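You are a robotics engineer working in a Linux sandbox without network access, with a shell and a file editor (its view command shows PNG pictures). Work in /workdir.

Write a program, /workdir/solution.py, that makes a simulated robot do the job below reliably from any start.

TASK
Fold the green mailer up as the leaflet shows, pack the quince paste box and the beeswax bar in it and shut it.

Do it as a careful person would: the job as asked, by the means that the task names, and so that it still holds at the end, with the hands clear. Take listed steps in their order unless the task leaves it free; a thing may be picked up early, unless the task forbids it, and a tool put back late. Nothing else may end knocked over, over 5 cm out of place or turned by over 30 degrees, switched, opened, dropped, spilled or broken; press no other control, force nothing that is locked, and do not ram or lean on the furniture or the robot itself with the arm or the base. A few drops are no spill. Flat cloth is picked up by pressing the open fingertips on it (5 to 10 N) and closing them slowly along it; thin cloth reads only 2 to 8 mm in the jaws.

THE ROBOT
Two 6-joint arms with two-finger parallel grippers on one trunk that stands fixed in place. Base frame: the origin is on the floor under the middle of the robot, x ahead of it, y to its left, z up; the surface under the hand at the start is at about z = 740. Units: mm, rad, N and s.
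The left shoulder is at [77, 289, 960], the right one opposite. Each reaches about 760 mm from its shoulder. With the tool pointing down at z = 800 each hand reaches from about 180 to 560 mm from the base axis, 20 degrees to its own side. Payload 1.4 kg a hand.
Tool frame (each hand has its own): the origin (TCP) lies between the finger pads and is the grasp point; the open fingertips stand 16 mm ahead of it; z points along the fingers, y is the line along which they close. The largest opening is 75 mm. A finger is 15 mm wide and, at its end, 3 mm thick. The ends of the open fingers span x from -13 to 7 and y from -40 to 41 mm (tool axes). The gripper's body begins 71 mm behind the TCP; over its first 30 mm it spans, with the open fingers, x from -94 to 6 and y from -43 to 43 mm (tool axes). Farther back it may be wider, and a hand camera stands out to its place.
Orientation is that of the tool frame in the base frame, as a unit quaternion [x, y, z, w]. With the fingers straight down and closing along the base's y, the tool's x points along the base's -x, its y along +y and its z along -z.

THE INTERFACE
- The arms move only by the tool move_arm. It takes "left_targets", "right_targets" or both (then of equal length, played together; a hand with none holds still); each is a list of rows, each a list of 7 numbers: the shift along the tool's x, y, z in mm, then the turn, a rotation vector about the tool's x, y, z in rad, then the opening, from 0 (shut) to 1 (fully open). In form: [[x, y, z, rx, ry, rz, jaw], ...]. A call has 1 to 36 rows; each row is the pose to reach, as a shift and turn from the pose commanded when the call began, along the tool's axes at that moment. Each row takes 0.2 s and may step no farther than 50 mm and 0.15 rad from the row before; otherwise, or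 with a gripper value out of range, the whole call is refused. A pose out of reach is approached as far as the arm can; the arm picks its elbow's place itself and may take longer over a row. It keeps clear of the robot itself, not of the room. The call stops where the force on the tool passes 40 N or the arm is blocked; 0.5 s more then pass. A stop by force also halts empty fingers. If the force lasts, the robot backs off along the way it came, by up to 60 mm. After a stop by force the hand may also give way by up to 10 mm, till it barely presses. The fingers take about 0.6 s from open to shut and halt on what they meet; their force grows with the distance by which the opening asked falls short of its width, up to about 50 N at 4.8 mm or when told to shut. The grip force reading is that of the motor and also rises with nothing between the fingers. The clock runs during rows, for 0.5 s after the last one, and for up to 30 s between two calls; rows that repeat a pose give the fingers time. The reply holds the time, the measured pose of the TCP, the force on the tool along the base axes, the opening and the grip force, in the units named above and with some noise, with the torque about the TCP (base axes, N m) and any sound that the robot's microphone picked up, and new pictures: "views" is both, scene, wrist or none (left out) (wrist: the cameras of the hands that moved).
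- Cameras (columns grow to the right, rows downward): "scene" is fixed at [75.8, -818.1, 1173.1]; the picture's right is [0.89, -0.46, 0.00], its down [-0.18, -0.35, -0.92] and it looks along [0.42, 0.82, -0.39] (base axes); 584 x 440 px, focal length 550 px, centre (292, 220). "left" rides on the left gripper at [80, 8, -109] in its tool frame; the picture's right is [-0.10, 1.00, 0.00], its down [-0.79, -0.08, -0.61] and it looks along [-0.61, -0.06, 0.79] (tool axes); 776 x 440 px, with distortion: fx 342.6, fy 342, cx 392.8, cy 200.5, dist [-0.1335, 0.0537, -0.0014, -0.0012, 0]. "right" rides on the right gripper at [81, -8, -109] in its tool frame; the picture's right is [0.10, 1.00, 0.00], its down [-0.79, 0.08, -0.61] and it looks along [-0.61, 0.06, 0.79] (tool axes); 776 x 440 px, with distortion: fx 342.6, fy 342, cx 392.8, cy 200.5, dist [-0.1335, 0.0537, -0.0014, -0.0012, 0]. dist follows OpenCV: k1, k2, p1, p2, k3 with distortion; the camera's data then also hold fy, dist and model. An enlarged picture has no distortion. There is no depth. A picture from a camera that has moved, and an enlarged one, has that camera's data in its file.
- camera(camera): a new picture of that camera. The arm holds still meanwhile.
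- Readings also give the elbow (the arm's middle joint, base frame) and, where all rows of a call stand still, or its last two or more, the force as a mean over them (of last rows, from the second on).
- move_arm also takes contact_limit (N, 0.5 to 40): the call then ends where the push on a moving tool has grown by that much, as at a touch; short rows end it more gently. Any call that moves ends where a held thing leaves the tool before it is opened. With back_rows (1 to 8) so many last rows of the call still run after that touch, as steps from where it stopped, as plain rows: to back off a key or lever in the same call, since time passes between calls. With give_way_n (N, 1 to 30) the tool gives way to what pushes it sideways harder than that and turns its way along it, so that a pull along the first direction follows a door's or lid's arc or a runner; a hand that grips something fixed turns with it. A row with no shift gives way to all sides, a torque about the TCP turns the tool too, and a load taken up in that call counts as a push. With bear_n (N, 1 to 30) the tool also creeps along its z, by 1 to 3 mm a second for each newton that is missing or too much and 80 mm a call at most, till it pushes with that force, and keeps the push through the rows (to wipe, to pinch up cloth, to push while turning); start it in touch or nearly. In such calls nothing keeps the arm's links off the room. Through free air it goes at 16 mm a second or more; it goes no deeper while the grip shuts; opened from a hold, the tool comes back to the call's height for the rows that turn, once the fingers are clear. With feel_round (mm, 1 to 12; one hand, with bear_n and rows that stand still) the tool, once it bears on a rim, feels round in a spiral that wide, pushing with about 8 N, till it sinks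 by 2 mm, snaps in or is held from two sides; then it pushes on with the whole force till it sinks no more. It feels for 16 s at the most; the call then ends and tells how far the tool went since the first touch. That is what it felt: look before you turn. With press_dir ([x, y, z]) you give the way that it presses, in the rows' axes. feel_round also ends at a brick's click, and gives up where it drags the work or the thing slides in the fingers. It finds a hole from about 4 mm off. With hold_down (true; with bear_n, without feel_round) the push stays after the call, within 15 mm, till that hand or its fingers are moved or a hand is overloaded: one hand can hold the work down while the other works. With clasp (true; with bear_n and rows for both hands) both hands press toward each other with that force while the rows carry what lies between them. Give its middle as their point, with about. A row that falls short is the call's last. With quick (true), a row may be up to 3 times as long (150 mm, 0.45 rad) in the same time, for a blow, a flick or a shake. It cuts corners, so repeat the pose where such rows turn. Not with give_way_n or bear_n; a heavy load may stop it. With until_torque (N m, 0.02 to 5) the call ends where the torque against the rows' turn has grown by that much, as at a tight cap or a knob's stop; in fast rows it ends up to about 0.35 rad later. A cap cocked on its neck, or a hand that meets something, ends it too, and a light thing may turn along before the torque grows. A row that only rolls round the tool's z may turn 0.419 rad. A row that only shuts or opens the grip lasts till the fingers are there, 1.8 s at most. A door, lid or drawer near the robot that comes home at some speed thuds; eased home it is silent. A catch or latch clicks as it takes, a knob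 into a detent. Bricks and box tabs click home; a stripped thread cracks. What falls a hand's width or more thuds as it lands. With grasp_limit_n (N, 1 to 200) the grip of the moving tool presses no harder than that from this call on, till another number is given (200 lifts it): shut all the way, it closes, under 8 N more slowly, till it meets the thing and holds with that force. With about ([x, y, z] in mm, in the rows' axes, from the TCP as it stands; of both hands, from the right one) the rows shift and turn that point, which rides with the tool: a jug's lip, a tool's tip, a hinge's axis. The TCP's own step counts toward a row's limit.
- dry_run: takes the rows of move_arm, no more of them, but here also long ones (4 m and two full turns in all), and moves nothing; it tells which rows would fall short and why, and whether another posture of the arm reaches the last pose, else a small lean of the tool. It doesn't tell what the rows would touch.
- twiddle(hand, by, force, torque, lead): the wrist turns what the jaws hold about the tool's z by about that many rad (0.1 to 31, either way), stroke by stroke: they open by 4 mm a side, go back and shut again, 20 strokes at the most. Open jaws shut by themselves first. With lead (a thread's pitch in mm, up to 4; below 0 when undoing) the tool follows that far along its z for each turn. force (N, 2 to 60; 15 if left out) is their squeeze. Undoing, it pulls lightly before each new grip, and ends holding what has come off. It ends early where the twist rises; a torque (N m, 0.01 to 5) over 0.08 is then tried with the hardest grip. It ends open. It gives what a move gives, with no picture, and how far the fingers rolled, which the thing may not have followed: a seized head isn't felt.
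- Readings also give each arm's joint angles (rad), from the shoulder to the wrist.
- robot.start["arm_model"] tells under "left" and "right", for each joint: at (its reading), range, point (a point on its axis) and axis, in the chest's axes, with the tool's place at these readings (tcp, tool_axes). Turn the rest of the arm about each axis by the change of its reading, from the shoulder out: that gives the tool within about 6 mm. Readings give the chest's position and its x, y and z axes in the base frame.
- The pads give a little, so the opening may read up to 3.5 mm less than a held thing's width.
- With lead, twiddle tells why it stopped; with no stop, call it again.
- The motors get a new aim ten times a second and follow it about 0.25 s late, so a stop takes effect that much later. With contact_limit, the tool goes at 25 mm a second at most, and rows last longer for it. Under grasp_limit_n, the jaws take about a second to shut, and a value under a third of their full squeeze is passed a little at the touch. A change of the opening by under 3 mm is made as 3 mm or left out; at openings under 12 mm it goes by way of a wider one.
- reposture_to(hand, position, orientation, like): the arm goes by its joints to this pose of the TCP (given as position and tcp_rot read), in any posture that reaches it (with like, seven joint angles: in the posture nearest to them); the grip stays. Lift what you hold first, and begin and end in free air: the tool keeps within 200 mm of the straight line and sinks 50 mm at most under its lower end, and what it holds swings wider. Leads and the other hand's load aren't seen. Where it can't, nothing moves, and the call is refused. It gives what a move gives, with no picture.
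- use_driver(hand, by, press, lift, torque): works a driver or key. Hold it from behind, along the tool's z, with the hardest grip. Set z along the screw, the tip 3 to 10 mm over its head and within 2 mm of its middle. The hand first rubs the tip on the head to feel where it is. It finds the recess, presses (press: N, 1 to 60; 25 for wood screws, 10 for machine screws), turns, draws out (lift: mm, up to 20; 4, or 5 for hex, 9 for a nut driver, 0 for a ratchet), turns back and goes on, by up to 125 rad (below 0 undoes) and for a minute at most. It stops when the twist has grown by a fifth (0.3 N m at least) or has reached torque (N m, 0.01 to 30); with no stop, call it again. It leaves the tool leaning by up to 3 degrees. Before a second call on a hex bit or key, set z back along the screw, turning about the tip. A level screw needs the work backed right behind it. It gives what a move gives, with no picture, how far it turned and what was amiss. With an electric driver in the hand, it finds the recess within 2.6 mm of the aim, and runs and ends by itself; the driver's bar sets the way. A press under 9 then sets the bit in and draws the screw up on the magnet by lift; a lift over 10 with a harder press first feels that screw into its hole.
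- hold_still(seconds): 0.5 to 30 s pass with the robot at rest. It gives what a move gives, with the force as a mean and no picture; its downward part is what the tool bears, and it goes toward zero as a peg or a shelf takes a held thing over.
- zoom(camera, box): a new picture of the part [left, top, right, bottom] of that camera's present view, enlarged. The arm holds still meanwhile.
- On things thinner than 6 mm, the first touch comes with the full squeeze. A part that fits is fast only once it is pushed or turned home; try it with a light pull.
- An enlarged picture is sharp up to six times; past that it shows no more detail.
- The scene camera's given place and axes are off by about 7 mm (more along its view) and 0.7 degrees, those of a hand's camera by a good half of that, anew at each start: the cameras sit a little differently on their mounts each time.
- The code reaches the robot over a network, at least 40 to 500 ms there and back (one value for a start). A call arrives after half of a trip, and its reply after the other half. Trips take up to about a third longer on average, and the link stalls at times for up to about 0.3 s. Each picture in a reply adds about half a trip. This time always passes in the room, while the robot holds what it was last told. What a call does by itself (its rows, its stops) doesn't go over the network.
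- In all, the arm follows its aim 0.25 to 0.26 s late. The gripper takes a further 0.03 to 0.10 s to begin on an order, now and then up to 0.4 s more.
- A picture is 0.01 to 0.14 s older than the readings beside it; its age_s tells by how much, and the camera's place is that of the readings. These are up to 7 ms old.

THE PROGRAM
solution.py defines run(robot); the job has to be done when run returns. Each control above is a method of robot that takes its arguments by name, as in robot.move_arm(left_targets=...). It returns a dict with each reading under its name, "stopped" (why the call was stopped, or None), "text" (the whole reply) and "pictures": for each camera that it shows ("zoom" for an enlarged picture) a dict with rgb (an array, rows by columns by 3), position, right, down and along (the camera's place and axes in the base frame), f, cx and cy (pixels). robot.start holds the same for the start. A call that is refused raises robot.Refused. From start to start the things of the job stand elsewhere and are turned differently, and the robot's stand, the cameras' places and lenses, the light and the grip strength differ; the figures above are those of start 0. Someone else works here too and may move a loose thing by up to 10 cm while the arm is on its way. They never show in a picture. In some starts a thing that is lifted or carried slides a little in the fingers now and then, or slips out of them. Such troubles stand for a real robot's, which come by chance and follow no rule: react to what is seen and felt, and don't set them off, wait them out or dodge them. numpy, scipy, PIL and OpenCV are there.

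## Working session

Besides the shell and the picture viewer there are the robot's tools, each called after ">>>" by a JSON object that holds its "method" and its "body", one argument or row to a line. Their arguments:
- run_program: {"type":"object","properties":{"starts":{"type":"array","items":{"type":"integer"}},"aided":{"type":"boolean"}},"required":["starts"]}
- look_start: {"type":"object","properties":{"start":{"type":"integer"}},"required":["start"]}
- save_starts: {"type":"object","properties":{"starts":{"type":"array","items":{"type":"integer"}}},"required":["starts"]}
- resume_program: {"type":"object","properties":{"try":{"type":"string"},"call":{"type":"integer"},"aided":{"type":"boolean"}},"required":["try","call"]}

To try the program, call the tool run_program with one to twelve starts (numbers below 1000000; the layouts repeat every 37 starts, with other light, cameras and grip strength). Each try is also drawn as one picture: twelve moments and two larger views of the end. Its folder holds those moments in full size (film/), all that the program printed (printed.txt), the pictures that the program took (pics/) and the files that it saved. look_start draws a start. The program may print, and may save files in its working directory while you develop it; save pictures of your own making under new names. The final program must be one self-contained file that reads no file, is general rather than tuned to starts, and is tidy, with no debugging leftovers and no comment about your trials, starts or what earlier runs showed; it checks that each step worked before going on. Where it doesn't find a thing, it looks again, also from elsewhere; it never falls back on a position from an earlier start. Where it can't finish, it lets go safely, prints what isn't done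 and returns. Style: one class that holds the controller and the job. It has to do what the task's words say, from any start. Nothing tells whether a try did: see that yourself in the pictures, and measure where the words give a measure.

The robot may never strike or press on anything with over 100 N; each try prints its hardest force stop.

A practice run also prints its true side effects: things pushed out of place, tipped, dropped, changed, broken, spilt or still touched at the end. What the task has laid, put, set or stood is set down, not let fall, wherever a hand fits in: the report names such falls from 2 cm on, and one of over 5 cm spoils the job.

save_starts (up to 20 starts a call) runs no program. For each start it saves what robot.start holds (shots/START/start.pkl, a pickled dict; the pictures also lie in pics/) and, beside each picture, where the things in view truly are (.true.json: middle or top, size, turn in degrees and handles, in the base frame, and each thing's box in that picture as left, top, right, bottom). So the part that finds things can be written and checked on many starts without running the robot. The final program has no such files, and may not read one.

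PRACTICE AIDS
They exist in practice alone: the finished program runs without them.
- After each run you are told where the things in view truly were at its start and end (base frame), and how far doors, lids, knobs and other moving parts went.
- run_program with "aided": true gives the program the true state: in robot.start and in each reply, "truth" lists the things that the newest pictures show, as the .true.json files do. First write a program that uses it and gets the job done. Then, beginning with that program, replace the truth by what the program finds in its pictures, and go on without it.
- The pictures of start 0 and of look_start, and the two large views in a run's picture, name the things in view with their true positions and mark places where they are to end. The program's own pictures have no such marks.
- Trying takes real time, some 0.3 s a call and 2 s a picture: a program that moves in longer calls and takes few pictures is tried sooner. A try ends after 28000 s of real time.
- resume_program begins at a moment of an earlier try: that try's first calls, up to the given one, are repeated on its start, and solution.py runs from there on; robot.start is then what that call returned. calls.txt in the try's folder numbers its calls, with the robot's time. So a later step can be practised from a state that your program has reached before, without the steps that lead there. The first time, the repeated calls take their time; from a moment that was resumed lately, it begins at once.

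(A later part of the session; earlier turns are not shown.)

```bash
cd /workdir && sed -n 1,520p job.py
```

```text
"""Folds a one-piece card mailer with two arms, packs two goods in it and shuts it.

Lengths are in mm and angles in degrees. The mailer's frame lies under the middle of its base, with u along the
front wall and v toward the lid; s is the sign of u at one of its sides. A pose is (position, rotation, opening)."""
import re

import cv2
import numpy as np
from scipy import ndimage
from scipy.spatial.transform import Rotation

HANDS = ("left", "right")
SIDE = {"left": 1, "right": -1}
X, Y, Z = np.eye(3)
TABLE = 740.0
CARD = 3.0
OPEN = 75.0
PACKING_TILT = 27.0
STIFFNESS = 4.0  # N/mm, of an arm along z
SAG = np.array([0, 2.0, 2.6, 8.6, 8.6, 0]) / 1000  # of each joint, per mm of lever
FLAW_SPREAD = np.array([1, 1.5, 2, 2.5, 2.5, 2.5, 0.6, 0.6, 4, 4, 4])
MOUNT_SPREAD = np.array([3.5, 3.5, 3.5, 0.35, 0.35, 0.35])

# The gripper's shape in the tool frame.
FINGER = np.array([(5.8, 14.9, -28.8), (5.8, 6.7, -6.8), (5.8, 2.9, 16.2), (4.3, 0, 17.2), (-7.5, 0, 14.2),
                   (-17.7, 0, 2.2), (-37, 0, -27.8), (-47.7, 0, -42.8)])
FINGER_ROOT = np.array([(7, 0, -62), (7, 31, -62), (-70, 0, -62), (-70, 31, -62)])
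BODY = np.array([(x, y, z) for x, wide, z in ((-94, 50, -62), (-3, 50, -62), (-94, 50, -100), (-30, 50, -100),
                                              (-74, 30, -230), (-14, 30, -230)) for y in (wide, -wide)], float)

# Each good's length, width and height; its range of hue; its range of hue and least saturation where light pales it.
GOODS = {"quince paste box": (85.0, 48.0, 19.0, (13, 26), (10, 31, 0.53)),
         "beeswax bar": (78.0, 42.0, 18.0, (33, 54), (43, 66, 0.22))}
CORNERS = np.array([(a, b, c) for a in (0.5, -0.5) for b in (0.5, -0.5) for c in (0.5, -0.5)])

# One half of the flat mailer's outline, and one of the four slots in its base.
HALF = [(0, -124), (95, -124), (125, -119.5), (149.5, -106), (149.5, -60), (164, -60), (164, -56), (232, -53.5),
        (232, 53.5), (164, 56), (164, 60), (149.5, 60), (149.5, 106), (125, 119.5), (87, 125), (109, 134),
        (128.5, 150.5), (142, 174.5), (142, 212.5), (87, 231.5), (87, 238.5), (82.5, 238.5), (82.5, 279),
        (77, 291.5), (64.5, 297), (0, 297)]
OUTLINE = np.array(HALF + [(-u, v) for u, v in HALF[-2:0:-1]], float)
SLOT = [(89.2, 18.5), (89.2, 43), (93.8, 43), (93.8, 18.5)]
EARS = {1: "back ear", -1: "front ear"}


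# ---------------------------------------------------------------- geometry

def unit(vector):
    return np.asarray(vector, float) / np.linalg.norm(vector)


def sin(degrees):
    return np.sin(np.radians(degrees))


def cos(degrees):
    return np.cos(np.radians(degrees))


def tan(degrees):
    return np.tan(np.radians(degrees))


def wrap(degrees):
    return (degrees + 180) % 360 - 180


def spin(axis, degrees):
    return cv2.Rodrigues(np.radians(degrees) * np.asarray(axis, float))[0]


def frame(z, x):
    z = unit(z)
    x = unit(x - z * (x @ z))
    return np.column_stack([x, np.cross(z, x), z])


def tilted(ahead, tilt):
    """A tool that points down, its tips leading along `ahead` by the tilt and its camera behind them."""
    return frame(-Z + ahead * tan(tilt), -ahead)


def leaning(toward, lean, tilt):
    """A tool whose pads face along `toward`, its tips leading that way by `lean` and away from the robot by `tilt`."""
    across = np.cross(toward, Z)
    return spin(across, lean) @ tilted(across * np.sign(across[0]), tilt)


def tip_at(point, tool, jaw=0.0, facing=None):
    """The pose that puts the middle of the fingertips, or the tip of the pad that faces that way, on the point."""
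    aside = 0 if facing is None else -np.sign(tool[:, 1] @ facing) * jaw / 2
    return np.asarray(point, float) - tool @ (0, aside, 16), tool, jaw


def along_line(corners, spacing):
    """Points along a line of corners, with the line's direction at each."""
    found = []
    for a, b in zip(corners, corners[1:]):
        count = int(np.linalg.norm(b - a) // spacing)
        found += [(a + (b - a) * (i + 0.5) / count, unit(b - a)) for i in range(count)]
    return found


# ---------------------------------------------------------------- the arms

def linkage(hand, position, rotation):
    """The arm at this tool pose: a point on each joint's axis, the axes, and how far (rad) it stays from its limits."""
    z = rotation[:, 2]
    foot = np.array([60, 300 * SIDE[hand], 960.0])
    wrist = position - 166.7 * z - 43.8 * rotation[:, 0]
    out = unit((wrist - foot) * (1, 1, 0))
    across = np.array([-out[1], out[0], 0])
    pitch = np.arctan2(z @ out, z[2]) % (2 * np.pi)
    link = out * np.sin(pitch) + Z * np.cos(pitch)
    axis = out * np.cos(pitch) - Z * np.sin(pitch)
    yaw = np.arctan2(z @ across, link @ z)
    roll = np.arctan2(-axis @ rotation[:, 1], axis @ rotation[:, 0])
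    shoulder, knuckle = foot + 20 * out, wrist - 74 * link
    r, h = (knuckle - shoulder) @ out, (knuckle - shoulder)[2]
    stretch = (r * r + h * h - 264 ** 2 - 252.2 ** 2) / (2 * 264 * 252.2)
    bend = np.arccos(np.clip(stretch, -1, 1))
    lift = np.arctan2(r, h) - np.arctan2(252.2 * np.sin(bend), 264 + 252.2 * np.cos(bend))
    elbow = shoulder + 264 * (out * np.sin(lift) + Z * np.cos(lift))
    margin = min(bend - 0.2 - max(0, stretch - 1), 1.536 - abs(pitch - lift - bend - 0.24),
                 1.536 - abs(yaw), 2.059 - abs(roll))
    points = np.array([foot, shoulder, elbow, knuckle, wrist, wrist])
    return points, np.array([Z, across, across, across, axis, z]), margin


def slack(hand, position, rotation):
    """How far the arm stays from its limits and from the trunk at this pose; below 0 where it cannot get there."""
    camera, body = position + rotation @ (87, 0, -119), position + rotation @ (-40, 0, -82)
    trunk = min(max(camera[0] - 195, camera[2] - 885), max(body[0] - 235, body[2] - 900)) / 100
    return min(linkage(hand, position, rotation)[2], trunk)


def arm_error(hand, position, rotation, flaws):
    """The turn and the shift from the tool's pose as read to its true pose.

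    The flaws are six joint offsets, two tilts of the arm's foot and that foot's shift; the joints also sag."""
    points, axes, _ = linkage(hand, position, rotation)
    sag = SAG * (np.cross(points[4] + 45 * rotation[:, 2] - points, -Z) * axes).sum(1)
    turns = np.vstack([axes, X, Y]) * np.radians(flaws[:8] + np.r_[sag, 0, 0])[:, None]
    shift = np.cross(turns, position - points[[0, 1, 2, 3, 4, 5, 0, 0]]).sum(0) + flaws[8:]
    return cv2.Rodrigues(turns.sum(0))[0], shift


# ---------------------------------------------------------------- the mailer

def mailer_net():
    """The panels as they lie flat: name -> (parent, point on the crease, way out from the crease, corners)."""
    def mirrored(*half):
        return [*half, *((-u, v) for u, v in half[::-1])]

    panels = {"base": (None, None, None, mirrored((98.2, -59), (98.2, 59))),
              "front": ("base", (0, -59), -Y, mirrored((95, -59), (95, -124))),
              "back": ("base", (0, 59), Y, mirrored((95, 59), (95, 124))),
              "lid": ("back", (0, 124), Y, mirrored((87, 124), (87, 238.5))),
              "tuck": ("lid", (0, 238.5), Y, mirrored((82.5, 238.5), (82.5, 279), (77, 291.5), (64.5, 297)))}
    ear = [(95, 62), (149.5, 62), (149.5, 106), (125, 119.5), (95, 122)]
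    for s in (1, -1):
        for name, parent, corners in (
                ("front ear", "front", [(u, -v) for u, v in ear]),
                ("back ear", "back", ear),
                ("wing", "lid", [(87, 125), (109, 134), (128.5, 150.5), (142, 174.5), (142, 212.5), (87, 231.5)]),
                ("outer", "base", [(98.2, -60), (163.3, -60), (163.3, 60), (98.2, 60)]),
                ("rim", ("outer", s), [(163.3, -56), (170.2, -56), (170.2, 56), (163.3, 56)]),
                ("inner", ("rim", s), [(170.2, -55), (232, -53.5), (232, 53.5), (170.2, 55)])):
            panels[name, s] = (parent, (s * corners[0][0], 0), s * X, [(s * u, v) for u, v in corners])
    return panels


NET = mailer_net()
CREASES = [(name, parent, np.array([*at, CARD / 2]), np.cross(way, Z))
           for name, (parent, at, way, _) in NET.items() if parent]


def panel_borders():
    """Points along the flat panels' borders: panel numbers, points, outward normals, is a cut edge, is in a slot."""
    def on_crease(point, normal):
        return any(abs((point[:2] - at) @ way[:2]) < 0.5 and abs(normal @ way) > 0.99
                   and np.dot(corners, way[1::-1]).min() < point[:2] @ way[1::-1] < np.dot(corners, way[1::-1]).max()
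                   for parent, at, way, corners in NET.values() if parent)

    loops = [(0, [(u * a, v * b) for u, v in SLOT], -1) for a in (1, -1) for b in (1, -1)]
    loops += [(number, corners, 1) for number, (*_, corners) in enumerate(NET.values())]
    found = []
    for number, corners, sense in loops:
        corners = np.array([(*corner, 0) for corner in corners + corners[:1]], float)
        for point, direction in along_line(corners, 4.5):
            normal = np.cross(direction, Z)
            normal *= sense * np.sign(normal @ (point - corners.mean(0)))
            found.append((number, point, normal, not on_crease(point, normal), sense < 0))
    return tuple(map(np.array, zip(*found)))


PANEL, BORDER, OUTWARD, CUT, IN_SLOT = panel_borders()


def folded(place, angles):
    """Rotations and offsets of all panels in the base frame, for a mailer at (x, y, yaw) with these crease angles."""
    frames = {"base": (spin(Z, place[2]), np.array([*place[:2], TABLE]))}
    for name, parent, hinge, axis in CREASES:
        turn = spin(axis, angles.get(name, 0))
        rotation, offset = frames[parent]
        frames[name] = rotation @ turn, offset + rotation @ (hinge - turn @ hinge)
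    return tuple(map(np.array, zip(*frames.values())))


def carried(frames, numbers, points):
    """Points given in the frames of these numbers, in the base frame."""
    return np.einsum("nij,nj->ni", frames[0][numbers], points) + frames[1][numbers]


def first_hit(panels, eye, points):
    """How far toward each point (1: at the point) the line of sight meets card; infinite where it meets none."""
    nearest = np.full(len(points), np.inf)
    for rotation, offset, (*_, corners) in zip(*panels, NET.values()):
        origin, rays = (eye - offset) @ rotation, (points - eye) @ rotation
        t = (CARD * (origin[2] > CARD / 2) - origin[2]) / rays[:, 2]
        edges = np.roll(corners, -1, 0) - corners
        off = (origin + rays * t[:, None])[:, None, :2] - corners
        sides = edges[:, 0] * off[..., 1] - edges[:, 1] * off[..., 0]
        inside = (t > 0) & ((sides >= 0).all(1) | (sides <= 0).all(1))
        nearest[inside] = np.minimum(nearest, t)[inside]
    return nearest


# ---------------------------------------------------------------- pictures

def sight(picture):
    """A view: the picture, its camera's axes (right, down and along as columns), and what is green or wood in it."""
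    axes = Rotation.from_matrix(np.column_stack([picture[k] for k in ("right", "down", "along")])).as_matrix()
    red, green, blue = cv2.split(cv2.GaussianBlur(np.ascontiguousarray(picture["rgb"]).astype("f"), (0, 0), 0.7))
    excess = green - 0.75 * red - 0.25 * blue
    return dict(picture, axes=axes, position=np.array(picture["position"], float), excess=excess,
                green=np.clip((excess / (green + 8) - 0.08) / 0.14, 0, 1), wood=(red > 1.15 * blue + 5) & (excess < 0))


def corrected(view, mount, flaws=None):
    """The view of a hand's camera, put where that camera truly is."""
    position, axes = view["position"], view["axes"]
    if flaws is not None:
        turn, shift = arm_error(view["hand"], *view["tool"], flaws)
        position, axes = view["tool"][0] + shift + turn @ (position - view["tool"][0]), turn @ axes
    return dict(view, position=position + axes @ mount[:3], axes=axes @ spin(mount[3:], 1))


def project(view, points):
    """The pixels of base-frame points; NaN for points far outside the lens' field."""
    d = (points - view["position"]) @ view["axes"]
    x, y = d[..., 0] / d[..., 2], d[..., 1] / d[..., 2]
    r2 = x * x + y * y
    k1, k2, p1, p2, _ = view.get("dist", np.zeros(5))
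    scale = np.where((d[..., 2] > 10) & (r2 < 6), 1 + k1 * r2 + k2 * r2 * r2, np.nan)
    x, y = x * scale + 2 * p1 * x * y + p2 * (r2 + 2 * x * x), y * scale + p1 * (r2 + 2 * y * y) + 2 * p2 * x * y
    return np.stack([view["cx"] + view["f"] * x, view["cy"] + view.get("fy", view["f"]) * y], -1)


def cast(view, pixels, height):
    """Where the pixels' lines of sight meet the level that far over the table."""
    lens = np.array([[view["f"], 0, view["cx"]], [0, view.get("fy", view["f"]), view["cy"]], [0, 0, 1]])
    rays = cv2.undistortPoints(np.float32(pixels), lens, view.get("dist")).reshape(-1, 2)
    rays = np.insert(rays, 2, 1, axis=1) @ view["axes"].T
    drop = TABLE + height - view["position"][2]
    return np.float32(view["position"][:2] + rays[:, :2] * drop / np.minimum(rays[:, 2:], -0.01))


def sample(image, pixels):
    flat = np.nan_to_num(pixels, nan=-9).reshape(-1, 2)
    return ndimage.map_coordinates(image, flat.T[::-1], float, order=1, cval=np.nan).reshape(pixels.shape[:-1])


def fill_hull(image, pixels):
    pixels = pixels[np.isfinite(pixels[:, 0])]
    if len(pixels):
        cv2.fillConvexPoly(image, cv2.convexHull(np.int32(pixels * 8)), 1, shift=3)


def normals_at(view, points, directions):
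    """The picture's normals of edges that run these ways, each to the edge's left."""
    tangent = project(view, points + directions) - project(view, points)
    return tangent[:, ::-1] * (1, -1) / np.linalg.norm(tangent, axis=1)[:, None]


def mailer_outline(view, panels):
    """The border points where green should end in this view: against the background, a slot or a brown cut edge."""
    rotation, eye = panels[0][PANEL], view["position"]
    above = ((eye - panels[1][PANEL]) * rotation[:, :, 2]).sum(1) > CARD / 2
    flat = BORDER + Z * CARD * above[:, None]
    points = carried(panels, PANEL, flat)
    out = np.einsum("nij,nj->ni", rotation, OUTWARD)
    along = np.cross(out, rotation[:, :, 2]) * np.where(above, 1, -1)[:, None]
    aside = np.cross(along, points - eye)
    aside /= np.linalg.norm(aside, axis=1)[:, None]
    clear = np.isinf(first_hit(panels, eye, points + 2 * aside)) & np.isinf(first_hit(panels, eye, points + 6 * aside))
    brown = IN_SLOT | CUT & (((eye - points) * out).sum(1) > 0.4 * np.linalg.norm(eye - points, axis=1))
    seen = (first_hit(panels, eye, points - 2 * out) > 0.995) & ((aside * out).sum(1) > 0.1)
    normal = normals_at(view, points, along)
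    keep = (clear | brown) & seen & np.isfinite(sample(view["green"], project(view, points)) + normal[:, 0])
    return PANEL[keep], flat[keep], normal[keep]


def finger_outline(view, tool):
    """Points on the open fingers' outline, where green should end when they hang over the mailer."""
    found = [found for s in (1, -1) for found in along_line((FINGER + Y * OPEN / 2)[::s] * (1, s, 1), 2.0)]
    points, directions = map(np.array, zip(*found))
    numbers = np.zeros(len(points), int)
    return numbers, points, normals_at(view, carried(tool, numbers, points), directions @ tool[0][0].T)


def match(view, pixels, normals, reach):
    """Along each normal, the offset of the nearest clear step from green to something else; NaN where there is none."""
    steps = np.arange(-reach - 4, reach + 4.1)
    line = pixels[:, None] + normals[:, None] * steps[:, None]
    green, excess = sample(view["green"], line), sample(view["excess"], line)
    drop = np.nan_to_num((green[:, :-8] + green[:, 2:-6]) / 2 - np.minimum(green[:, 5:-3], green[:, 6:-2]))
    slope = np.nan_to_num(excess[:, 3:-5] - excess[:, 5:-3])
    steps = steps[4:-4]
    best = (drop + 0.1 * slope / (1 + slope.max(1, initial=0)[:, None]) - 0.3 * np.abs(steps) / reach).argmax(1)
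    weight = np.maximum(slope, 1e-3) ** 2 * (np.abs(steps - steps[best][:, None]) < 3)
    return np.where(drop[np.arange(len(best)), best] > 0.45, (weight * steps).sum(1) / weight.sum(1), np.nan)


def fit_edges(model, outline, spread, reaches):
    """Robust Gauss-Newton on edges. `model` turns parameters, 0 give or take `spread`, into views and frames.

    Gives the parameters and, for each view, which of its outline points lie on an edge."""
    x = np.zeros(len(spread))
    for reach in reaches:
        views, frames = model(x)
        picks = [outline(view, frames) for view in views]

        def pixels(x):
            views, frames = model(x)
            return [project(view, carried(frames, *pick[:2])) for view, pick in zip(views, picks)]

        here, normals = pixels(x), np.concatenate([pick[2] for pick in picks])
        matches = [match(view, at, pick[2], reach) for view, at, pick in zip(views, here, picks)]
        slopes = np.column_stack([((np.concatenate(pixels(x + d / 100)) - np.concatenate(here)) * normals).sum(1) * 100
                                  for d in np.diag(spread)])
        usable = np.isfinite(np.concatenate(matches) + slopes.sum(1))
        slopes, offsets = slopes[usable], np.concatenate(matches)[usable]
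        step = np.zeros(len(x))
        for scale in (reach, reach / 2, reach / 4, reach / 4):
            weighted = slopes.T / (1 + ((offsets - slopes @ step) / scale) ** 2) / max(2.5, reach / 2) ** 2
            step = np.linalg.solve(weighted @ slopes + np.eye(len(x)), weighted @ offsets - x / spread)
        x = x + step * spread
    return x, [np.abs(offsets) < 2.5 for offsets in matches]


def share(found):
    """The part of an outline that lies on edges; a short outline counts for less."""
    return found.sum() / max(len(found), 70)


def coverage(views, panels):
    """How well the mailer's silhouette covers what is green in these views and leaves out the rest."""
    points, total = carried(panels, PANEL, BORDER + Z * CARD / 2), 0
    for view in views:
        shape = np.zeros(view["votes"].shape, "u1")
        for pixels in np.split((project(view, points) - 1.5) / 4, np.flatnonzero(np.diff(PANEL)) + 1):
            fill_hull(shape, pixels)
        total += view["votes"][shape > 0].sum()
    return total


def fit_mailer(views, place, angles, free, doubted, stray):
    """Fit the place, good to about `stray`, and the free creases: by the silhouette first, then by the edges.

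    A doubted crease is tried through its whole swing. Gives the share of the outline found, the place and the angles."""
    def panels(x):
        return folded(x[:3], {**angles, **dict(zip(free, x[3:]))})

    def score(x):
        return coverage(views, panels(x)) - 14 * np.minimum(np.abs(x - start) / spread, 3).sum()

    rough = start = np.r_[place, [angles.get(name, 0) for name in free]]
    spread = np.r_[stray, stray, stray / 4, [9.0] * len(free)]
    for sweep, steps in enumerate(((0.5, 1, 1.7), (0.3, 0.8, 1.5), (0.15, 0.4, 0.9), (0.1, 0.3))):
        for name, way in zip([None] * 3 + free * (sweep > 0), np.diag(spread)):
            tried = np.r_[0, steps, np.negative(steps)]
            if name in doubted and sweep < 3:
                tried = np.r_[tried, np.arange(-4, 18) - rough @ way / (way @ way)]
            rough = max(rough + tried[:, None] * way, key=score)
    x, found = fit_edges(lambda x: (views, panels(rough + x)), mailer_outline,
                         np.r_[10, 10, 4, spread[3:]], (30, 20, 12, 6, 4, 4))
    return share(np.concatenate(found)), (rough + x)[:3], dict(zip(free, (rough + x)[3:]))


def search_blank(views):
    """The place (x, y, yaw) where the flat mailer best covers what is green and leaves out what is wood."""
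    cell, half = 6.0, 48
    xs, ys = np.arange(-100, 950, cell), np.arange(-650, 650, cell)
    ground = np.stack([*np.meshgrid(xs, ys, indexing="ij"), np.full((len(xs), len(ys)), TABLE + CARD)], -1)
    green, wood = (sum(np.nan_to_num(sample(view[k].astype("f"), project(view, ground))) for view in views)
                   for k in ("green", "wood"))
    green, wood = (np.float32(votes / (green + wood + 0.3)) for votes in (green, wood))
    best = (-np.inf,)
    for yaw in range(0, 360, 4):
        turn = spin(Z, yaw)[:2, :2]
        shape = np.zeros((2 * half + 1,) * 2, "f")
        cv2.fillPoly(shape, [np.int32(np.round((OUTLINE - (0, 70)) @ turn.T / cell + half)[:, ::-1])], 1)
        ring = cv2.dilate(shape, np.ones((7, 7))) - shape
        score = cv2.matchTemplate(green - wood, shape, cv2.TM_CCORR) - cv2.matchTemplate(green, ring, cv2.TM_CCORR)
        i, j = np.unravel_index(score.argmax(), score.shape)
        best = max(best, (score[i, j], *(np.array([xs[i + half], ys[j + half]]) - turn @ (0, 70)), wrap(yaw)))
    return np.array(best[1:])


def patches(view, name):
    """The pixels of each patch that has a good's colour, and each pixel's vote for or against that good."""
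    (low, high), (pale_low, pale_high, pale_rich) = GOODS[name][3:]
    blurred = cv2.GaussianBlur(np.float32(view["rgb"]) / 255, (0, 0), 0.7)
    hue, rich, light = cv2.split(cv2.cvtColor(blurred, cv2.COLOR_RGB2HSV))
    own = ndimage.binary_opening((hue > low) & (hue < high) & (rich > 0.57) & (light > 0.1), np.ones((2, 2)))
    pale = (hue > pale_low) & (hue < pale_high) & (rich > pale_rich) & (light > 0.6)
    label, other = (rich < 0.2) & (light > 0.65), view["wood"] | (view["green"] > 0.5)
    count, groups = cv2.connectedComponents(cv2.dilate(np.uint8(own), np.ones((9, 9))))
    found = [pixels for group in range(1, count) if len(pixels := np.argwhere(own & (groups == group))[:, ::-1]) >= 40]
    body, framed = np.zeros((2, *own.shape), "u1")
    regions = cv2.connectedComponents(cv2.dilate(np.uint8(own | pale), np.ones((5, 5))))[1]
    for pixels in found:
        fill_hull(body, pixels)
        fill_hull(framed, np.argwhere(regions == regions[pixels[0, 1], pixels[0, 0]])[:, ::-1])
    cases = [pale | (body > 0), np.isnan(view["green"]), label & (framed > 0), label | other]
    return found, np.float32(np.select(cases, [1, 0, 0.6, -0.8]))


def fit_good(view, name, votes, place, starts, spread):
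    """Climb from these starts to where a good's silhouette gathers most votes; `place` gives its middle and axes.

    Gives the parameters, the silhouette's outline, and its votes as a share of its area."""
    def outline(x):
        middle, axes = place(x)
        return cv2.convexHull(np.float32(np.nan_to_num(project(view, middle + (CORNERS * GOODS[name][:3]) @ axes.T))))[:, 0]

    def score(x):
        pixels = outline(x)
        left, top, right, bottom = np.int32(np.maximum(np.r_[pixels.min(0), pixels.max(0) + 1], 0))
        part = votes[top:bottom, left:right]
        shape = np.zeros(np.maximum(part.shape, 1), "u1")
        fill_hull(shape, pixels - (left, top))
        return (part * shape).sum()

    ways = (np.array(list(np.ndindex(3, 3, 3))) - 1) * spread
    for step in (1, 1, 0.6, 0.35, 0.2, 0.2, 0.12, 0.07, 0.04):
        starts = sorted((max(x + ways * step, key=score) for x in starts), key=score)[-int(1 + 3 * step):]
    best = starts[-1]
    return best, outline(best), score(best) / max(cv2.contourArea(outline(best)), 1500)


def spot_good(views, name):
    """The clearest sighting of a good that lies on the table: (clearness up to 1, middle, yaw), or None."""
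    def place(x):
        return np.array([*x[:2], TABLE + GOODS[name][2] / 2]), spin(Z, x[2])

    found = []
    for view in views:
        groups, votes = patches(view, name)
        for pixels in groups:
            middle = cast(view, pixels.mean(0), GOODS[name][2] / 2)[0]
            if 150 < middle[0] < 780 and abs(middle[1]) < 640:
                starts = [np.r_[middle, yaw] for yaw in range(0, 180, 45)]
                x, outline, clear = fit_good(view, name, votes, place, starts, (18, 18, 18))
                within = np.mean([cv2.pointPolygonTest(outline, pixel, True) > -3 for pixel in pixels[::7].tolist()])
                if clear * within ** 3 > 0.2:
                    found.append((clear * within ** 3, np.array([*x[:2], TABLE]), x[2]))
    return max(found, key=lambda good: good[0], default=None)


class Packer:
    """The controller and the job. A step that cannot be done raises RuntimeError."""

    def __init__(self, robot):
        self.robot = robot
        self.state = robot.start
        self.flaws = {hand: np.zeros(len(FLAW_SPREAD)) for hand in HANDS}
        self.mount = {hand: np.zeros(len(MOUNT_SPREAD)) for hand in HANDS}
        self.aim = {hand: self.pose(hand) for hand in HANDS}
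        self.jaw = {hand: min(OPEN, self.state[hand + "_opening"]) for hand in HANDS}
        self.pressing = {}
        self.anchor = {}
        self.clicks = 0
        self.place = self.home = self.centre = self.axes = self.U = self.V = None
        self.angles = {}
        self.loose = ("front", "back", "lid")
        self.parked = {}

    # ------------------------------------------------------------ moving

    def reading(self, hand):
        return (np.array(self.state[hand + "_position"], float),
                Rotation.from_quat(self.state[hand + "_tcp_rot"]).as_matrix())

    def pose(self, hand):
        """Where the tool truly is."""
        position, rotation = self.reading(hand)
        turn, shift = arm_error(hand, position, rotation, self.flaws[hand])
        return position + shift, turn @ rotation

    def as_read(self, hand, position, rotation):
        """What the arm reads when its tool truly is at this pose."""
        read = position, rotation
        for _ in range(2):
            turn, shift = arm_error(hand, *read, self.flaws[hand])
            read = position - shift, turn.T @ rotation
        return read

    def tip(self, hand, facing=None, aimed=False):
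        position, rotation = self.aim[hand] if aimed else self.pose(hand)
        return position - tip_at(np.zeros(3), rotation, self.jaw[hand], facing)[0]

    def opening(self, hand):
        return self.state[hand + "_opening"]

    def drift(self, holder):
        """How far the mailer has dragged the hand that holds it."""
        return (self.tip(holder) - self.anchor[holder]) * (1, 1, 0)
```

>>> {"method": "resume_program", "body": {
  "try": "081_start30",
  "call": 707,
  "aided": true
}}

```text
start 30: the program ran to its end; ended at 1382 s after 199 calls; force stops 5, the hardest at 40 N; side effects: none; picture: runs/085_start30/film.png
truly, at the start (base frame, mm): green mailer middle [435.0, -60.0, 741.0], turned 150.0 degrees; quince paste box middle [500.0, 375.0, 749.0], turned 54.0 degrees; green mailer inside top [433.0, -63.0, 743.0], turned 150.0 degrees; beeswax bar middle [447.0, -418.0, 749.0], turned -154.0 degrees; green mailer tuck flap middle [303.0, -292.0, 741.0], turned to -0.0 degrees (shut 90.0, open 0.0); green mailer lid middle [345.0, -217.0, 741.0], turned to -0.0 degrees (shut 90.0, open 0.0); green mailer left lid wing middle [442.0, -273.0, 741.0], turned to 0.0 degrees (shut 90.0, open 0.0); green mailer right lid wing middle [249.0, -163.0, 741.0], turned to 0.0 degrees (shut 90.0, open 0.0)
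truly, at the end (base frame, mm): green mailer middle [435.0, 1.0, 741.0], turned -101.0 degrees; quince paste box middle [445.0, 30.0, 752.0], turned -13.0 degrees; green mailer inside top [438.0, 0.0, 743.0], turned -101.0 degrees; beeswax bar middle [436.0, -31.0, 752.0], turned 168.0 degrees; green mailer right wall top middle [416.0, -92.0, 806.0], turned to 94.0 degrees (shut 90.0, open 0.0); green mailer right lid wing middle [414.0, -81.0, 818.0], turned to 95.1 degrees (shut 90.0, open 0.0); green mailer right outer wall middle [415.0, -96.0, 774.0], turned to 89.6 degrees (shut 90.0, open 0.0); green mailer right inner wall middle [417.0, -89.0, 774.0], turned to 85.3 degrees (shut 90.0, open 0.0); green mailer left wall top middle [453.0, 94.0, 807.0], turned to 89.3 degrees (shut 90.0, open 0.0); green mailer left lid wing middle [447.0, 85.0, 818.0], turned to 94.5 degrees (shut 90.0, open 0.0); green mailer left outer wall middle [454.0, 98.0, 774.0], turned to 89.6 degrees (shut 90.0, open 0.0); green mailer left inner wall middle [452.0, 91.0, 775.0], turned to 90.0 degrees (shut 90.0, open 0.0); green mailer tuck flap middle [369.0, 14.0, 864.0], turned to 43.3 degrees (shut 90.0, open 0.0); green mailer lid middle [444.0, -1.0, 838.0], turned to 55.5 degrees (shut 90.0, open 0.0); green mailer front wall middle [377.0, 13.0, 774.0], turned to 90.7 degrees (shut 90.0, open 0.0); green mailer back wall middle [492.0, -10.0, 774.0], turned to 91.2 degrees (shut 90.0, open 0.0)
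truly, parts that move: green mailer tuck flap turns from 90 (shut) to 0 (open) degrees: -0 at the start, -0.4 to 103.6 on the way, 43.3 at the end; green mailer lid turns from 90 (shut) to 0 (open) degrees: -0 at the start, -12.1 to 89.1 on the way, 55.5 at the end; green mailer left lid wing turns from 90 (shut) to 0 (open) degrees: 0 at the start, 0 to 172 on the way, 94.5 at the end; green mailer right lid wing turns from 90 (shut) to 0 (open) degrees: 0 at the start, -1.3 to 172 on the way, 95.1 at the end; green mailer right front ear turns from 90 (shut) to 0 (open) degrees: 87.1 at the start, 84.7 to 90.2 on the way, 89.5 at the end; green mailer right back ear turns from 90 (shut) to 0 (open) degrees: 88.3 at the start, 87.5 to 90.8 on the way, 89.5 at the end; green mailer front wall turns from 90 (shut) to 0 (open) degrees: 89.5 at the start, 80.1 to 91.2 on the way, 90.7 at the end; green mailer right outer wall turns from 90 (shut) to 0 (open) degrees: 0.5 at the start, 0 to 90.5 on the way, 89.6 at the end
```

```bash
cd /workdir && sed -n 520,1020p job.py
```

```text
    def sync(self, *hands):
        """Count further moves from where these hands are."""
        for hand in hands:
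            self.aim[hand] = self.pose(hand)

    def cut_up(self, ways, step):
        """Each hand's way as poses that are at most a step and a small turn apart; None keeps a value."""
        poses = {hand: [(*self.aim[hand], self.jaw[hand])] for hand in ways}
        for i in range(max(map(len, ways.values()))):
            legs, count = {}, 1
            for hand, way in ways.items():
                start, given = poses[hand][-1], (*way[min(i, len(way) - 1)], None, None)
                position, rotation, jaw = (old if new is None else new for old, new in zip(start, given))
                by, twist = position - start[0], Rotation.from_matrix(start[1].T @ rotation).as_rotvec(degrees=True)
                count = max(count, int(np.ceil(max(np.linalg.norm(by) / step, np.linalg.norm(twist) / 7.7))))
                legs[hand] = start, by, twist, jaw
            for hand, (start, by, twist, jaw) in legs.items():
                poses[hand] += [(start[0] + by * t, start[1] @ spin(twist, t), jaw)
                                for t in np.arange(1, count + 1) / count]
        return {hand: way[1:] for hand, way in poses.items()}

    def play(self, poses, press, options):
        """One call of move_arm; tells whether it ran to its end."""
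        for hand, way in poses.items():
            origin, axes = self.as_read(hand, *self.aim[hand])
            rows = []
            for position, rotation, jaw in way:
                position, rotation = self.as_read(hand, position, rotation)
                turn = Rotation.from_matrix(axes.T @ rotation).as_rotvec()
                rows.append(np.r_[(position - origin) @ axes, turn, np.clip(jaw / OPEN, 0, 1)].tolist())
            options[hand + "_targets"] = rows
            if "bear_n" in options:
                options["press_dir"] = (press @ axes).tolist()
        try:
            self.state = self.robot.move_arm(views="none", **options)
        except self.robot.Refused:
            self.state = dict(self.state, stopped=None, text="")
            return False
        self.clicks += self.state["text"].count("click")
        for hand, way in poses.items():
            self.aim[hand], self.jaw[hand] = way[-1][:2], way[-1][2]
            self.pressing.pop(hand, None)
        if self.state["stopped"] or "out of reach" in self.state["text"]:
            self.sync(*poses)
            return False
        for hand in poses if "bear_n" in options else ():
            crept = (self.aim[hand][0] - self.pose(hand)[0])[2] + options["bear_n"] / STIFFNESS
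            self.aim[hand] = (self.aim[hand][0] - press * crept / press[2], self.aim[hand][1])
        return True

    def recover(self, poses, drifts):
        """After a call that ended early: how many of its rows are done with, or None if the move has to end.

        A row that is barely out of reach is passed. A stop ends the push of a hand that holds the work down, so that
        push is renewed; if that hand caused the stop, the move goes on."""
        if not self.state["stopped"]:
            short = re.search(r"row (\d+): .*short by ([\d.]+) mm", self.state["text"])
            return int(short[1]) if short and float(short[2]) < 12 else None
        cause = re.search(r"row (\d+) \((\w+) hand", self.state["text"])
        for hand, drift in drifts.items():
            self.sync(hand)
            self.lean_on(hand, *self.pressing[hand])
            self.anchor[hand] -= drift
        return min(int(cause[1]), *map(len, poses.values())) - 1 if cause and cause[2] not in poses else None

    def move(self, ways, step=40.0, press=-Z, **options):
        """Lead one or both hands through poses, pressing along `press` with bear_n; tells whether they got to the end."""
        hitches = 0
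        while ways:
            poses, done = self.cut_up(ways, step), 36
            drifts = {hand: self.drift(hand) for hand in self.pressing if hand not in ways}
            if not self.play({hand: way[:36] for hand, way in poses.items()}, press, dict(options)):
                done, hitches = self.recover(poses, drifts), hitches + 1
                if done is None or hitches > 3:
                    return False
            ways = {hand: way[done:] for hand, way in poses.items() if way[done:]}
        return True

    def shift(self, hand, by, **options):
        return self.move({hand: [(self.aim[hand][0] + by,)]}, **options)

    def stay(self, hands, rows, **options):
        return self.move({hand: [(None,)] * rows for hand in hands}, **options)

    def wait(self, seconds):
        self.state = self.robot.hold_still(seconds=seconds)

    def eased(self, hand, position, rotation, jaw):
        """The pose, turned as little as it takes to keep the arm's joints off their limits."""
        def margin(rotation):
            return linkage(hand, *self.as_read(hand, position, rotation))[2]

        for _ in range(14):
            if margin(rotation) > 0.09:
                break
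            rotation = max((spin(axis, by) @ rotation for axis in (X, Y, Z) for by in (2, -2)), key=margin)
        return position, rotation, jaw

    def travel(self, goals, height):
        """Up to this height over the table, across and down to each hand's pose; higher if that is cut short."""
        for extra in (0, 30, 60):
            ways = {}
            for hand, (position, rotation, jaw) in goals.items():
                up, over = (np.r_[at[:2], max(at[2], TABLE + height + extra)] for at in (self.aim[hand][0], position))
                ways[hand] = [(up,), (over, rotation, jaw), (position,), (position,), (position,)]
            self.move({hand: [self.eased(hand, *pose) for pose in way] for hand, way in self.cut_up(ways, 45).items()}, 46)
            self.sync(*goals)
            if all(np.linalg.norm(self.aim[hand][0] - goal[0]) < 35 for hand, goal in goals.items()):
                break

    def rest(self, *hands, height=140.0):
        self.travel({hand: (np.array([340, 330 * SIDE[hand], 900.0]), tilted(X, 10), OPEN) for hand in hands}, height)

    def withdraw(self, hand, by):
        """Draw a hand back along its fingers, leaning it outward if that is cut short."""
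        self.sync(hand)
        position, rotation = self.aim[hand]
        goal = position - rotation[:, 2] * by
        for lean in (0, 10, 20):
            self.move({hand: [(goal, spin(X, -lean * SIDE[hand]) @ rotation)]}, step=20)
            if np.linalg.norm(self.aim[hand][0] - goal) < 0.3 * by:
                break

    def release(self, hand, jaw, by):
        """Take the strain out of a gripping hand, open it this far and draw it back."""
        self.move({hand: [(self.pose(hand)[0], None, jaw)] * 3}, grasp_limit_n=200)
        self.withdraw(hand, by)

    def unload(self, *hands, rise=50.0):
        """Take the sideways strain out of pressing hands, then lift them."""
        self.move({hand: [(np.r_[self.pose(hand)[0][:2], self.aim[hand][0][2]],), (self.pose(hand)[0] + Z * rise,)]
                   for hand in hands})
        self.sync(*hands)

    def land(self, hand, point, tool, jaw=0.0, facing=None, force=4.0, height=60.0):
        """Set a fingertip down on a point, by touch."""
        self.travel({hand: tip_at(point + Z * 30, tool, jaw, facing)}, height)
        self.move({hand: [tip_at(point + Z * 5, tool, jaw, facing)]})
        self.stay([hand], 5, bear_n=force)

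    def lean_on(self, hand, force, way=None):
        """Press in stages, by default partly along the fingers, and leave the hand pressing."""
        way = unit(self.aim[hand][1][:, 2] - Z) if way is None else way
        self.pressing.pop(hand, None)
        for push in force * np.array([1, 0.9, 0.8, 0.7, 0.55]):
            if all(self.stay([hand], 3, press=way, bear_n=part * push, hold_down=True) for part in (0.5, 0.85, 1)):
                self.pressing[hand] = push, way
                break
        self.anchor[hand] = self.tip(hand)

    def trace(self, hand, path, holder=None, facing=None, limit=40.0, step=20.0):
        """Lead a fingertip through (point, tool, opening), making up for its arm's give and for the holder's drift."""
        for point, tool, jaw in path:
            lag = 1.1 * (self.tip(hand, facing, aimed=True) - self.tip(hand, facing))
            lag *= min(1, limit / max(np.linalg.norm(lag), 1))
            self.move({hand: [tip_at(point + lag + (self.drift(holder) if holder else 0), tool, jaw, facing)]}, step=step)

    # ------------------------------------------------------------ looking

    def put(self, place):
        """Take this (x, y, yaw) as the mailer's place."""
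        self.place = np.array([*place[:2], wrap(place[2])])
        self.centre, self.axes = np.array([*place[:2], TABLE]), spin(Z, place[2])
        self.U, self.V = self.axes[:, 0], self.axes[:, 1]
        self.anchor = {hand: self.tip(hand) for hand in HANDS}

    def follow(self, holder):
        self.put(self.place + self.drift(holder))

    def spot(self, u, v, z=0.0):
        return self.centre + self.axes @ (u, v, z)

    def local(self, point):
        return (point - self.centre) @ self.axes

    def height_of(self, panel, u, v):
        """How high over the table a point of the flat mailer now is."""
        return carried(folded(self.place, self.angles), [list(NET).index(panel)], [(u, v, 0)])[0, 2] - TABLE

    def at_home(self, leeway=1.0):
        """Whether the mailer lies where both hands can work on it."""
        off = self.place - self.home
        return np.linalg.norm(off[:2]) < 18 * leeway and abs(wrap(off[2])) < 6 * leeway

    def snap(self, hand):
        """A new view from a hand's camera, with both hands' readings."""
        return dict(sight(self.robot.camera(camera=hand)["pictures"][hand]), hand=hand, tool=self.reading(hand),
                    grippers=[(h, self.reading(h), self.opening(h)) for h in HANDS])

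    def true_view(self, view):
        return corrected(view, self.mount[view["hand"]], self.flaws[view["hand"]])

    def masked(self, view):
        """The view with the grippers blanked out, and with coarse votes for and against the mailer."""
        true, hidden = self.true_view(view), np.zeros(view["green"].shape, "u1")
        for hand, (position, rotation), jaw in view["grippers"]:
            turn, shift = arm_error(hand, position, rotation, self.flaws[hand])
            for s in (1, -1):
                finger = (np.vstack([FINGER[::-1], FINGER_ROOT]) + Y * jaw / 2) * (1, s, 1)
                for part in (finger[:7], np.vstack([finger[:2], finger[6:]]), BODY):
                    fill_hull(hidden, project(true, position + shift + part @ (turn @ rotation).T))
        green = np.where(cv2.dilate(hidden, np.ones((7, 7))), np.nan, view["green"])
        votes = np.float32(np.nan_to_num(1.3 * green - 0.3 - 0.7 * view["wood"]))
        return dict(view, green=green, votes=cv2.resize(votes, None, fx=0.25, fy=0.25, interpolation=cv2.INTER_AREA))

    def view(self, hand):
        return self.true_view(self.masked(self.snap(hand)))

    def spread_out(self, x, y, apart, height, lean, tilt):
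        """Hold both hands, open, at either side of a point."""
        self.travel({hand: tip_at((x, y + apart * SIDE[hand], TABLE + height), leaning(-Y * SIDE[hand], lean, tilt), OPEN)
                     for hand in HANDS}, 110)
        self.stay(HANDS, 1)

    def recognise(self, views, *doubted):
        """Update the mailer's place and creases from these views; tells whether it was recognised."""
        free = list(dict.fromkeys([name for name in self.loose if name in self.angles] + list(doubted)))
        fit = fit_mailer(views, self.place, self.angles, free, doubted, 12)
        if fit[0] < 0.7:
            wide = fit_mailer(views, self.place, self.angles, free, doubted, 55)
            fit = wide if wide[0] > fit[0] + 0.08 else fit
        # The two arms' cameras may disagree by some millimetres; then each view has to confirm the fit by itself.
        alone = (fit_mailer([view], fit[1], {**self.angles, **fit[2]}, free, (), 12) for view in views)
        if fit[0] < 0.5 and not all(own[0] > 0.6 and np.linalg.norm(own[1] - fit[1]) < 14 for own in alone):
            return False
        self.put(fit[1])
        self.angles.update(fit[2])
        return True

    def look(self, hands, *doubted):
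        """Recognise the mailer from where these hands are, or else with the first of them drawn back for a moment."""
        views = [self.view(hand) for hand in hands]
        if self.recognise(views, *doubted):
            return True
        position, rotation = self.aim[hands[0]]
        self.move({hands[0]: [(position - rotation[:, 2] * 60,)] * 3})
        farther = self.view(hands[0])
        self.move({hands[0]: [(position,)] * 2})
        return self.recognise([farther] + views[1:], *doubted)

    def survey(self, *doubted):
        """Recognise the mailer with both hands clear of it; gives the views."""
        for nearer, apart, height, lean, tilt in ((75, 240, 150, 22, 0), (95, 200, 190, 12, -5), (50, 320, 120, 40, 0)):
            self.spread_out(max(self.centre[0] - nearer, 320), self.centre[1] / 2, apart, height, lean, tilt)
            views = [self.view(hand) for hand in HANDS]
            if self.recognise(views, *doubted):
                return views
        raise RuntimeError("the mailer cannot be made out")

    def fit_arms(self, shots):
        """Fit the cameras' mounts to the fingers, then both arms' flaws to the flat mailer; gives the two worst shares."""
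        fingers = []
        for hand in HANDS:
            own = [view for view in shots if view["hand"] == hand]
            view = dict(own[0], **{k: np.max([shot[k] for shot in own], 0) for k in ("green", "excess")})
            tool = view["tool"][1][None], view["tool"][0][None]
            self.mount[hand], found = fit_edges(lambda x: ([corrected(view, x)], tool), finger_outline,
                                                MOUNT_SPREAD, (30, 20, 10, 5, 4, 4))
            fingers.append(share(found[0]))
        self.flaws = {hand: np.zeros(len(FLAW_SPREAD)) for hand in HANDS}
        start = search_blank([self.true_view(view) for view in shots])
        views = [self.masked(view) for view in shots]

        def model(x):
            flaws = dict(zip(HANDS, x[3:].reshape(2, -1)))
            return [corrected(v, self.mount[v["hand"]], flaws[v["hand"]]) for v in views], folded(start + x[:3], {})

        x, found = fit_edges(model, mailer_outline, np.r_[20, 20, 6, FLAW_SPREAD, FLAW_SPREAD], (50, 40, 25, 15, 8, 4, 4))
        self.flaws = dict(zip(HANDS, x[3:].reshape(2, -1)))
        self.put(start + x[:3])
        self.sync(*HANDS)
        return min(fingers), min((share(own) for own in found if len(own) > 70), default=0)

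    def calibrate(self):
        """Find the flat mailer, and use it as a target to measure how far the cameras and arms are off their readings.

        Gives the views, and whether the mailer lay well enough under both hands."""
        for attempt in range(3):
            self.spread_out(315, 0, 140, 200, 0, -12)
            shots = [self.snap(hand) for hand in HANDS]
            self.put(search_blank(shots))
            middle = np.clip(self.spot(0, 60)[1], -100, 100)
            for x, *posture in ((400, 115, 125, 8, 8), (400, 130, 105, 48, 12), (425, 105, 135, 15, 26)):
                self.spread_out(x, middle, *posture)
                shots += [self.snap(hand) for hand in HANDS]
            fingers, mailer = self.fit_arms(shots)
            if mailer > 0.45:
                return [self.true_view(view) for view in shots], fingers > 0.65 and mailer > 0.6
        raise RuntimeError("the flat mailer cannot be made out")

    # ------------------------------------------------------------ the goods

    def find_good(self, name, views=()):
        """A good's place and yaw: from these views, else from new ones along the table, else from the scene camera."""
        seen = spot_good(views, name)
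        for x, apart, tilt in ((320, 330, -12), (380, 450, 0), (335, 220, 0), (300, 420, -20)):
            if not seen:
                self.spread_out(x, 0, apart, 190, 0, tilt)
                seen = spot_good([self.view(hand) for hand in HANDS], name)
        seen = seen or spot_good([sight(self.robot.camera(camera="scene")["pictures"]["scene"])], name)
        if not seen:
            raise RuntimeError(f"the {name} is nowhere to be seen")
        return seen[1:]

    @staticmethod
    def easiest_grip(hand, point, yaw, tilts):
        """The easiest grip across a good: its ease, the fingertips' place, the tool and the way the tool heads."""
        grips = []
        for ahead in (spin(Z, yaw)[:, 0], -spin(Z, yaw)[:, 0]):
            for tilt in tilts:
                for lean in (0, 7, -7):
                    tool = spin(ahead, lean) @ tilted(ahead, tilt)
                    grip = point + Z * (4 + 7 * sin(abs(tilt)) + 24 * sin(abs(lean))) - ahead * tilt / 4.5
                    room = min(slack(hand, tip_at(grip + Z * z, tool)[0], tool) for z in (0, 45))
                    grips.append((min(room, 0.3) - abs(lean) / 50 - abs(tilt - 15) / 500, grip, tool, ahead))
        return max(grips, key=lambda grip: grip[0])

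    def draw(self, hand, point, name, way):
        """Press on a good that cannot be gripped where it lies, and slide it this way."""
        self.land(hand, point + Z * (GOODS[name][2] + 4), tilted(-way, 36), height=100)
        self.shift(hand, way * 150, step=15, bear_n=5)
        self.unload(hand)

    def holds(self, hand, name):
        return abs(self.opening(hand) - GOODS[name][1] - 1) < 7

    def take(self, name, point, yaw, tilts):
        """Grip a good across its width and lift it a little; gives the hand, and the good's middle and heading before."""
        for attempt in range(8):
            hand = HANDS[int(point[1] < 0)]
            ease, grip, tool, ahead = self.easiest_grip(hand, point, yaw, tilts)
            seen = None
            if self.angles and abs(point[1] - self.centre[1]) < 180:
                self.draw(hand, point, name, Y * np.sign(point[1] - self.centre[1]))
            elif ease < -0.12:
                self.draw(hand, point, name, unit(((60, 300 * SIDE[hand], 0) - point) * (1, 1, 0)))
            else:
                self.travel({hand: tip_at(grip + Z * 50, tool, OPEN)}, 110)
                seen = spot_good([self.view(hand)], name)
            if not seen:
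                point, yaw = self.find_good(name)
                continue
            shift, turn = seen[1] - point, wrap(2 * (seen[2] - yaw)) / 2
            clear, point, yaw = seen
            if clear < 0.6 - 0.04 * attempt or np.linalg.norm(shift) > 25 or abs(turn) > 15:
                continue
            self.trace(hand, [(grip + shift + Z * z, spin(Z, turn) @ tool, OPEN) for z in (32, 0)])
            self.move({hand: [(None, None, 0)]}, grasp_limit_n=20)
            self.shift(hand, Z * 16)
            if self.holds(hand, name):
                return hand, point, spin(Z, turn) @ ahead
            self.move({hand: [(self.aim[hand][0] - Z * 12,)] + [(None, None, OPEN)] * 3}, grasp_limit_n=200)
            self.withdraw(hand, 60)
        raise RuntimeError(f"the {name} cannot be gripped")

    def set_down(self, hand, name):
        """Lower a good till it stands, open the fingers and lift them; tells whether the good was still in them."""
        held = self.holds(hand, name)
        if held:
            self.stay([hand], 12, bear_n=3)
        self.move({hand: [(self.pose(hand)[0], None, GOODS[name][1] + 14)]}, grasp_limit_n=200)
        self.move({hand: [(self.aim[hand][0] + Z * 25,), (self.aim[hand][0] + Z * 70 - X * 15,)]})
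        self.sync(hand)
        return held

    def park(self, name, views):
        """Put a good out of the mailer's way, pointing away from the robot."""
        for attempt in range(4):
            hand, point, ahead = self.take(name, *self.find_good(name, views), (0, 10, 20, 30, 40, -10))
            taken = any(place[1] * SIDE[hand] > 0 for place, _ in self.parked.values())
            goal = np.array([self.home[0] + 70 - 110 * taken, 460 * SIDE[hand], TABLE])
            turn = spin(Z, -np.degrees(np.arctan2(ahead[1], ahead[0])))
            position, tool = self.aim[hand]
            self.move({hand: [(goal + turn @ (position - point) + Z * 2, turn @ tool)]}, step=30)
            if self.set_down(hand, name):
                self.parked[name] = goal, 0.0
                return
            views = ()
        raise RuntimeError(f"the {name} keeps slipping")

    # ------------------------------------------------------------ placing the mailer

    def drag_way(self):
        """Places (middle, rotation) on the flat mailer's way home, which keep it from sweeping farther out."""
        def farthest(middle, yaw):
            return middle[0] + ((OUTLINE - (0, 55)) @ spin(Z, yaw)[0, :2]).max()

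        start, goal = self.spot(0, 55), np.r_[self.home[:2], TABLE] + spin(Z, self.home[2]) @ (0, 55, 0)
        turn = wrap(self.home[2] - self.place[2])
        limit = max(farthest(start, self.place[2]), farthest(goal, self.home[2])) + 5
        part = min(1.25, 55 / max(abs(turn), 1))
        way = []
        for t in np.linspace(0, part, 1 + int(max(abs(turn) * part / 5, np.linalg.norm(goal - start) * part / 15, 2))):
            middle, yaw = start + (goal - start) * t, self.place[2] + turn * t
            way.append((middle - X * max(0, farthest(middle, yaw) - limit - 60 * max(0, t - 1)), spin(Z, yaw)))
        return way

    def drag(self):
        """Slide the flat mailer homeward with both hands pressing on it, far apart and within their reach."""
        def inside(points):
            return np.array([cv2.pointPolygonTest(OUTLINE.astype("f"), (u, v), True) for u, v, _ in points])

        def onto(hand, point):
            return tip_at(point, self.eased(hand, *tip_at(point, tilted(X, 10)))[1])

        way = self.drag_way()
        grid = np.array([(u, v, CARD) for u in range(-210, 211, 15) for v in range(-100, 281, 15)
                         if not (70 < abs(u) < 112 and abs(v) < 60 or abs(u) > 80 and 45 < abs(v) < 77)], float)
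        tracks = np.array([middle + (grid - (0, 55, 0)) @ rotation.T for middle, rotation in way])
        slid = grid + 0.3 * (tracks[-1] - tracks[0]) @ way[len(way) // 2][1]
        tracks = tracks[:, (inside(grid) > 20) & (inside(slid) > 12)]
        too_near = np.maximum(0, np.clip(way[0][0][0] - 50, 325, 365) - tracks[..., 0].min(0))
        cost = [np.maximum(0, np.hypot(tracks[..., 0] - 60, tracks[..., 1] - 300 * SIDE[hand]).max(0) - 500) + 2 * too_near
                for hand in HANDS]
        gap = (tracks[:, :, None, 1] - tracks[:, None, :, 1]).min(0)
        total = cost[0][:, None] + cost[1] + np.maximum(0, 170 - gap) - 0.1 * np.minimum(gap, 260)
        paths = {hand: tracks[:, i] + Z * 4 for hand, i in zip(HANDS, np.unravel_index(total.argmin(), total.shape))}
        self.travel({hand: onto(hand, path[0] + Z * 30) for hand, path in paths.items()}, 70)
        self.move({hand: [onto(hand, path[0])] for hand, path in paths.items()})
        self.stay(HANDS, 5, bear_n=8)
        for hand, path in paths.items():
            path[:, 2] = self.tip(hand, aimed=True)[2]
            paths[hand] = [*path[1:], path[-1] + unit(path[-1] - path[-2]) * (32, 20, 0)]
        self.move({hand: [onto(hand, point) for point in path] for hand, path in paths.items()}, bear_n=8)
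        self.unload(*HANDS)

    def lay_out(self):
        """Bring the flat mailer home, with its lid to one side."""
        for attempt in range(8):
            self.spread_out(318 + 25 * (attempt % 2), np.clip(self.spot(0, 60)[1], -60, 60), 135, 195, 0, -11)
            views = [self.view(hand) for hand in HANDS]
            self.put(search_blank(views))
            if self.recognise(views):
                if self.at_home():
                    return
                self.drag()
        raise RuntimeError("the flat mailer cannot be slid into reach")

    def prepare(self):
        views, sure = self.calibrate()
        self.home = np.array([np.clip(self.spot(0, 60)[0], 365, 420), 0, 180 * (abs(self.place[2]) > 90)])
        for name in GOODS:
            self.park(name, views)
        self.lay_out()
        if not sure:
            self.calibrate()

    def lid_hand_first(self):
        """The hand on the lid's side of the mailer, and the other one."""
        return HANDS if self.V[1] > 0 else HANDS[::-1]

    def pinch_front(self, hand, height=120.0):
        """Take the front wall between the fingers, from the side if the tuck flap hangs over it; tells whether it is there."""
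        def grip(z, tilt):
            return self.spot(-SIDE[hand] * (23 + (z - 41) * tan(tilt)), -61, z), tilted(self.U * SIDE[hand], tilt), 50

        before, tilt = self.centre, 55 if self.angles["tuck"] > 30 else 10
        self.travel({hand: tip_at(*grip(90, max(tilt, 30)))}, height)
        self.look(HANDS[::SIDE[hand]])
        if np.linalg.norm(self.centre - before) < 20:
            self.trace(hand, [grip(z, tilt) for z in (72, 41)])
            self.move({hand: [(None, None, 0)]})
        return 1 < self.opening(hand) < 6

    def swing_home(self):
        """Carry the mailer home by its front wall, just clear of the table."""
        hand, other = self.lid_hand_first()
        over_lid = 280 if abs(self.V[1]) > 0.4 else 120
        self.rest(other, height=over_lid - 20)
        if self.pinch_front(hand, over_lid):
            by, turn = np.r_[self.home[:2], TABLE] - self.centre, wrap(self.home[2] - self.place[2])
            held, tool = self.tip(hand) - self.centre, self.pose(hand)[1]
            self.trace(hand, [(self.centre + by * t * t - X * 15 * sin(180 * t) + spin(Z, turn * t) @ held + Z * 3 * (t < 1),
                               spin(Z, turn * t) @ tool, 0) for t in (0.05, 0.3, 0.55, 0.8, 0.98, 1)], step=25)
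            self.put(self.home)
        self.release(hand, 50, 60)

    def bring_home(self):
        for attempt in range(5):
            if self.at_home():
                return
            self.swing_home()
            self.survey()
        raise RuntimeError("the mailer cannot be turned to face the robot")

    def face_robot(self):
        self.home = np.array([np.clip(self.centre[0] + 15, 410, 425), 0, -90])
        self.bring_home()

    def side_pose(self, s):
        """A pose from which a hand sees its side of the mailer."""
        return tip_at(self.spot(205 * s, -50, 100), leaning(-s * self.U, 32, 0))

    def side_look(self, s, *doubted):
        hand = HANDS[s > 0]
        self.move({hand: [self.side_pose(s)] * 3})
        self.sync(hand)
        return self.look([hand], *doubted)

    def steady(self, s, force):
```

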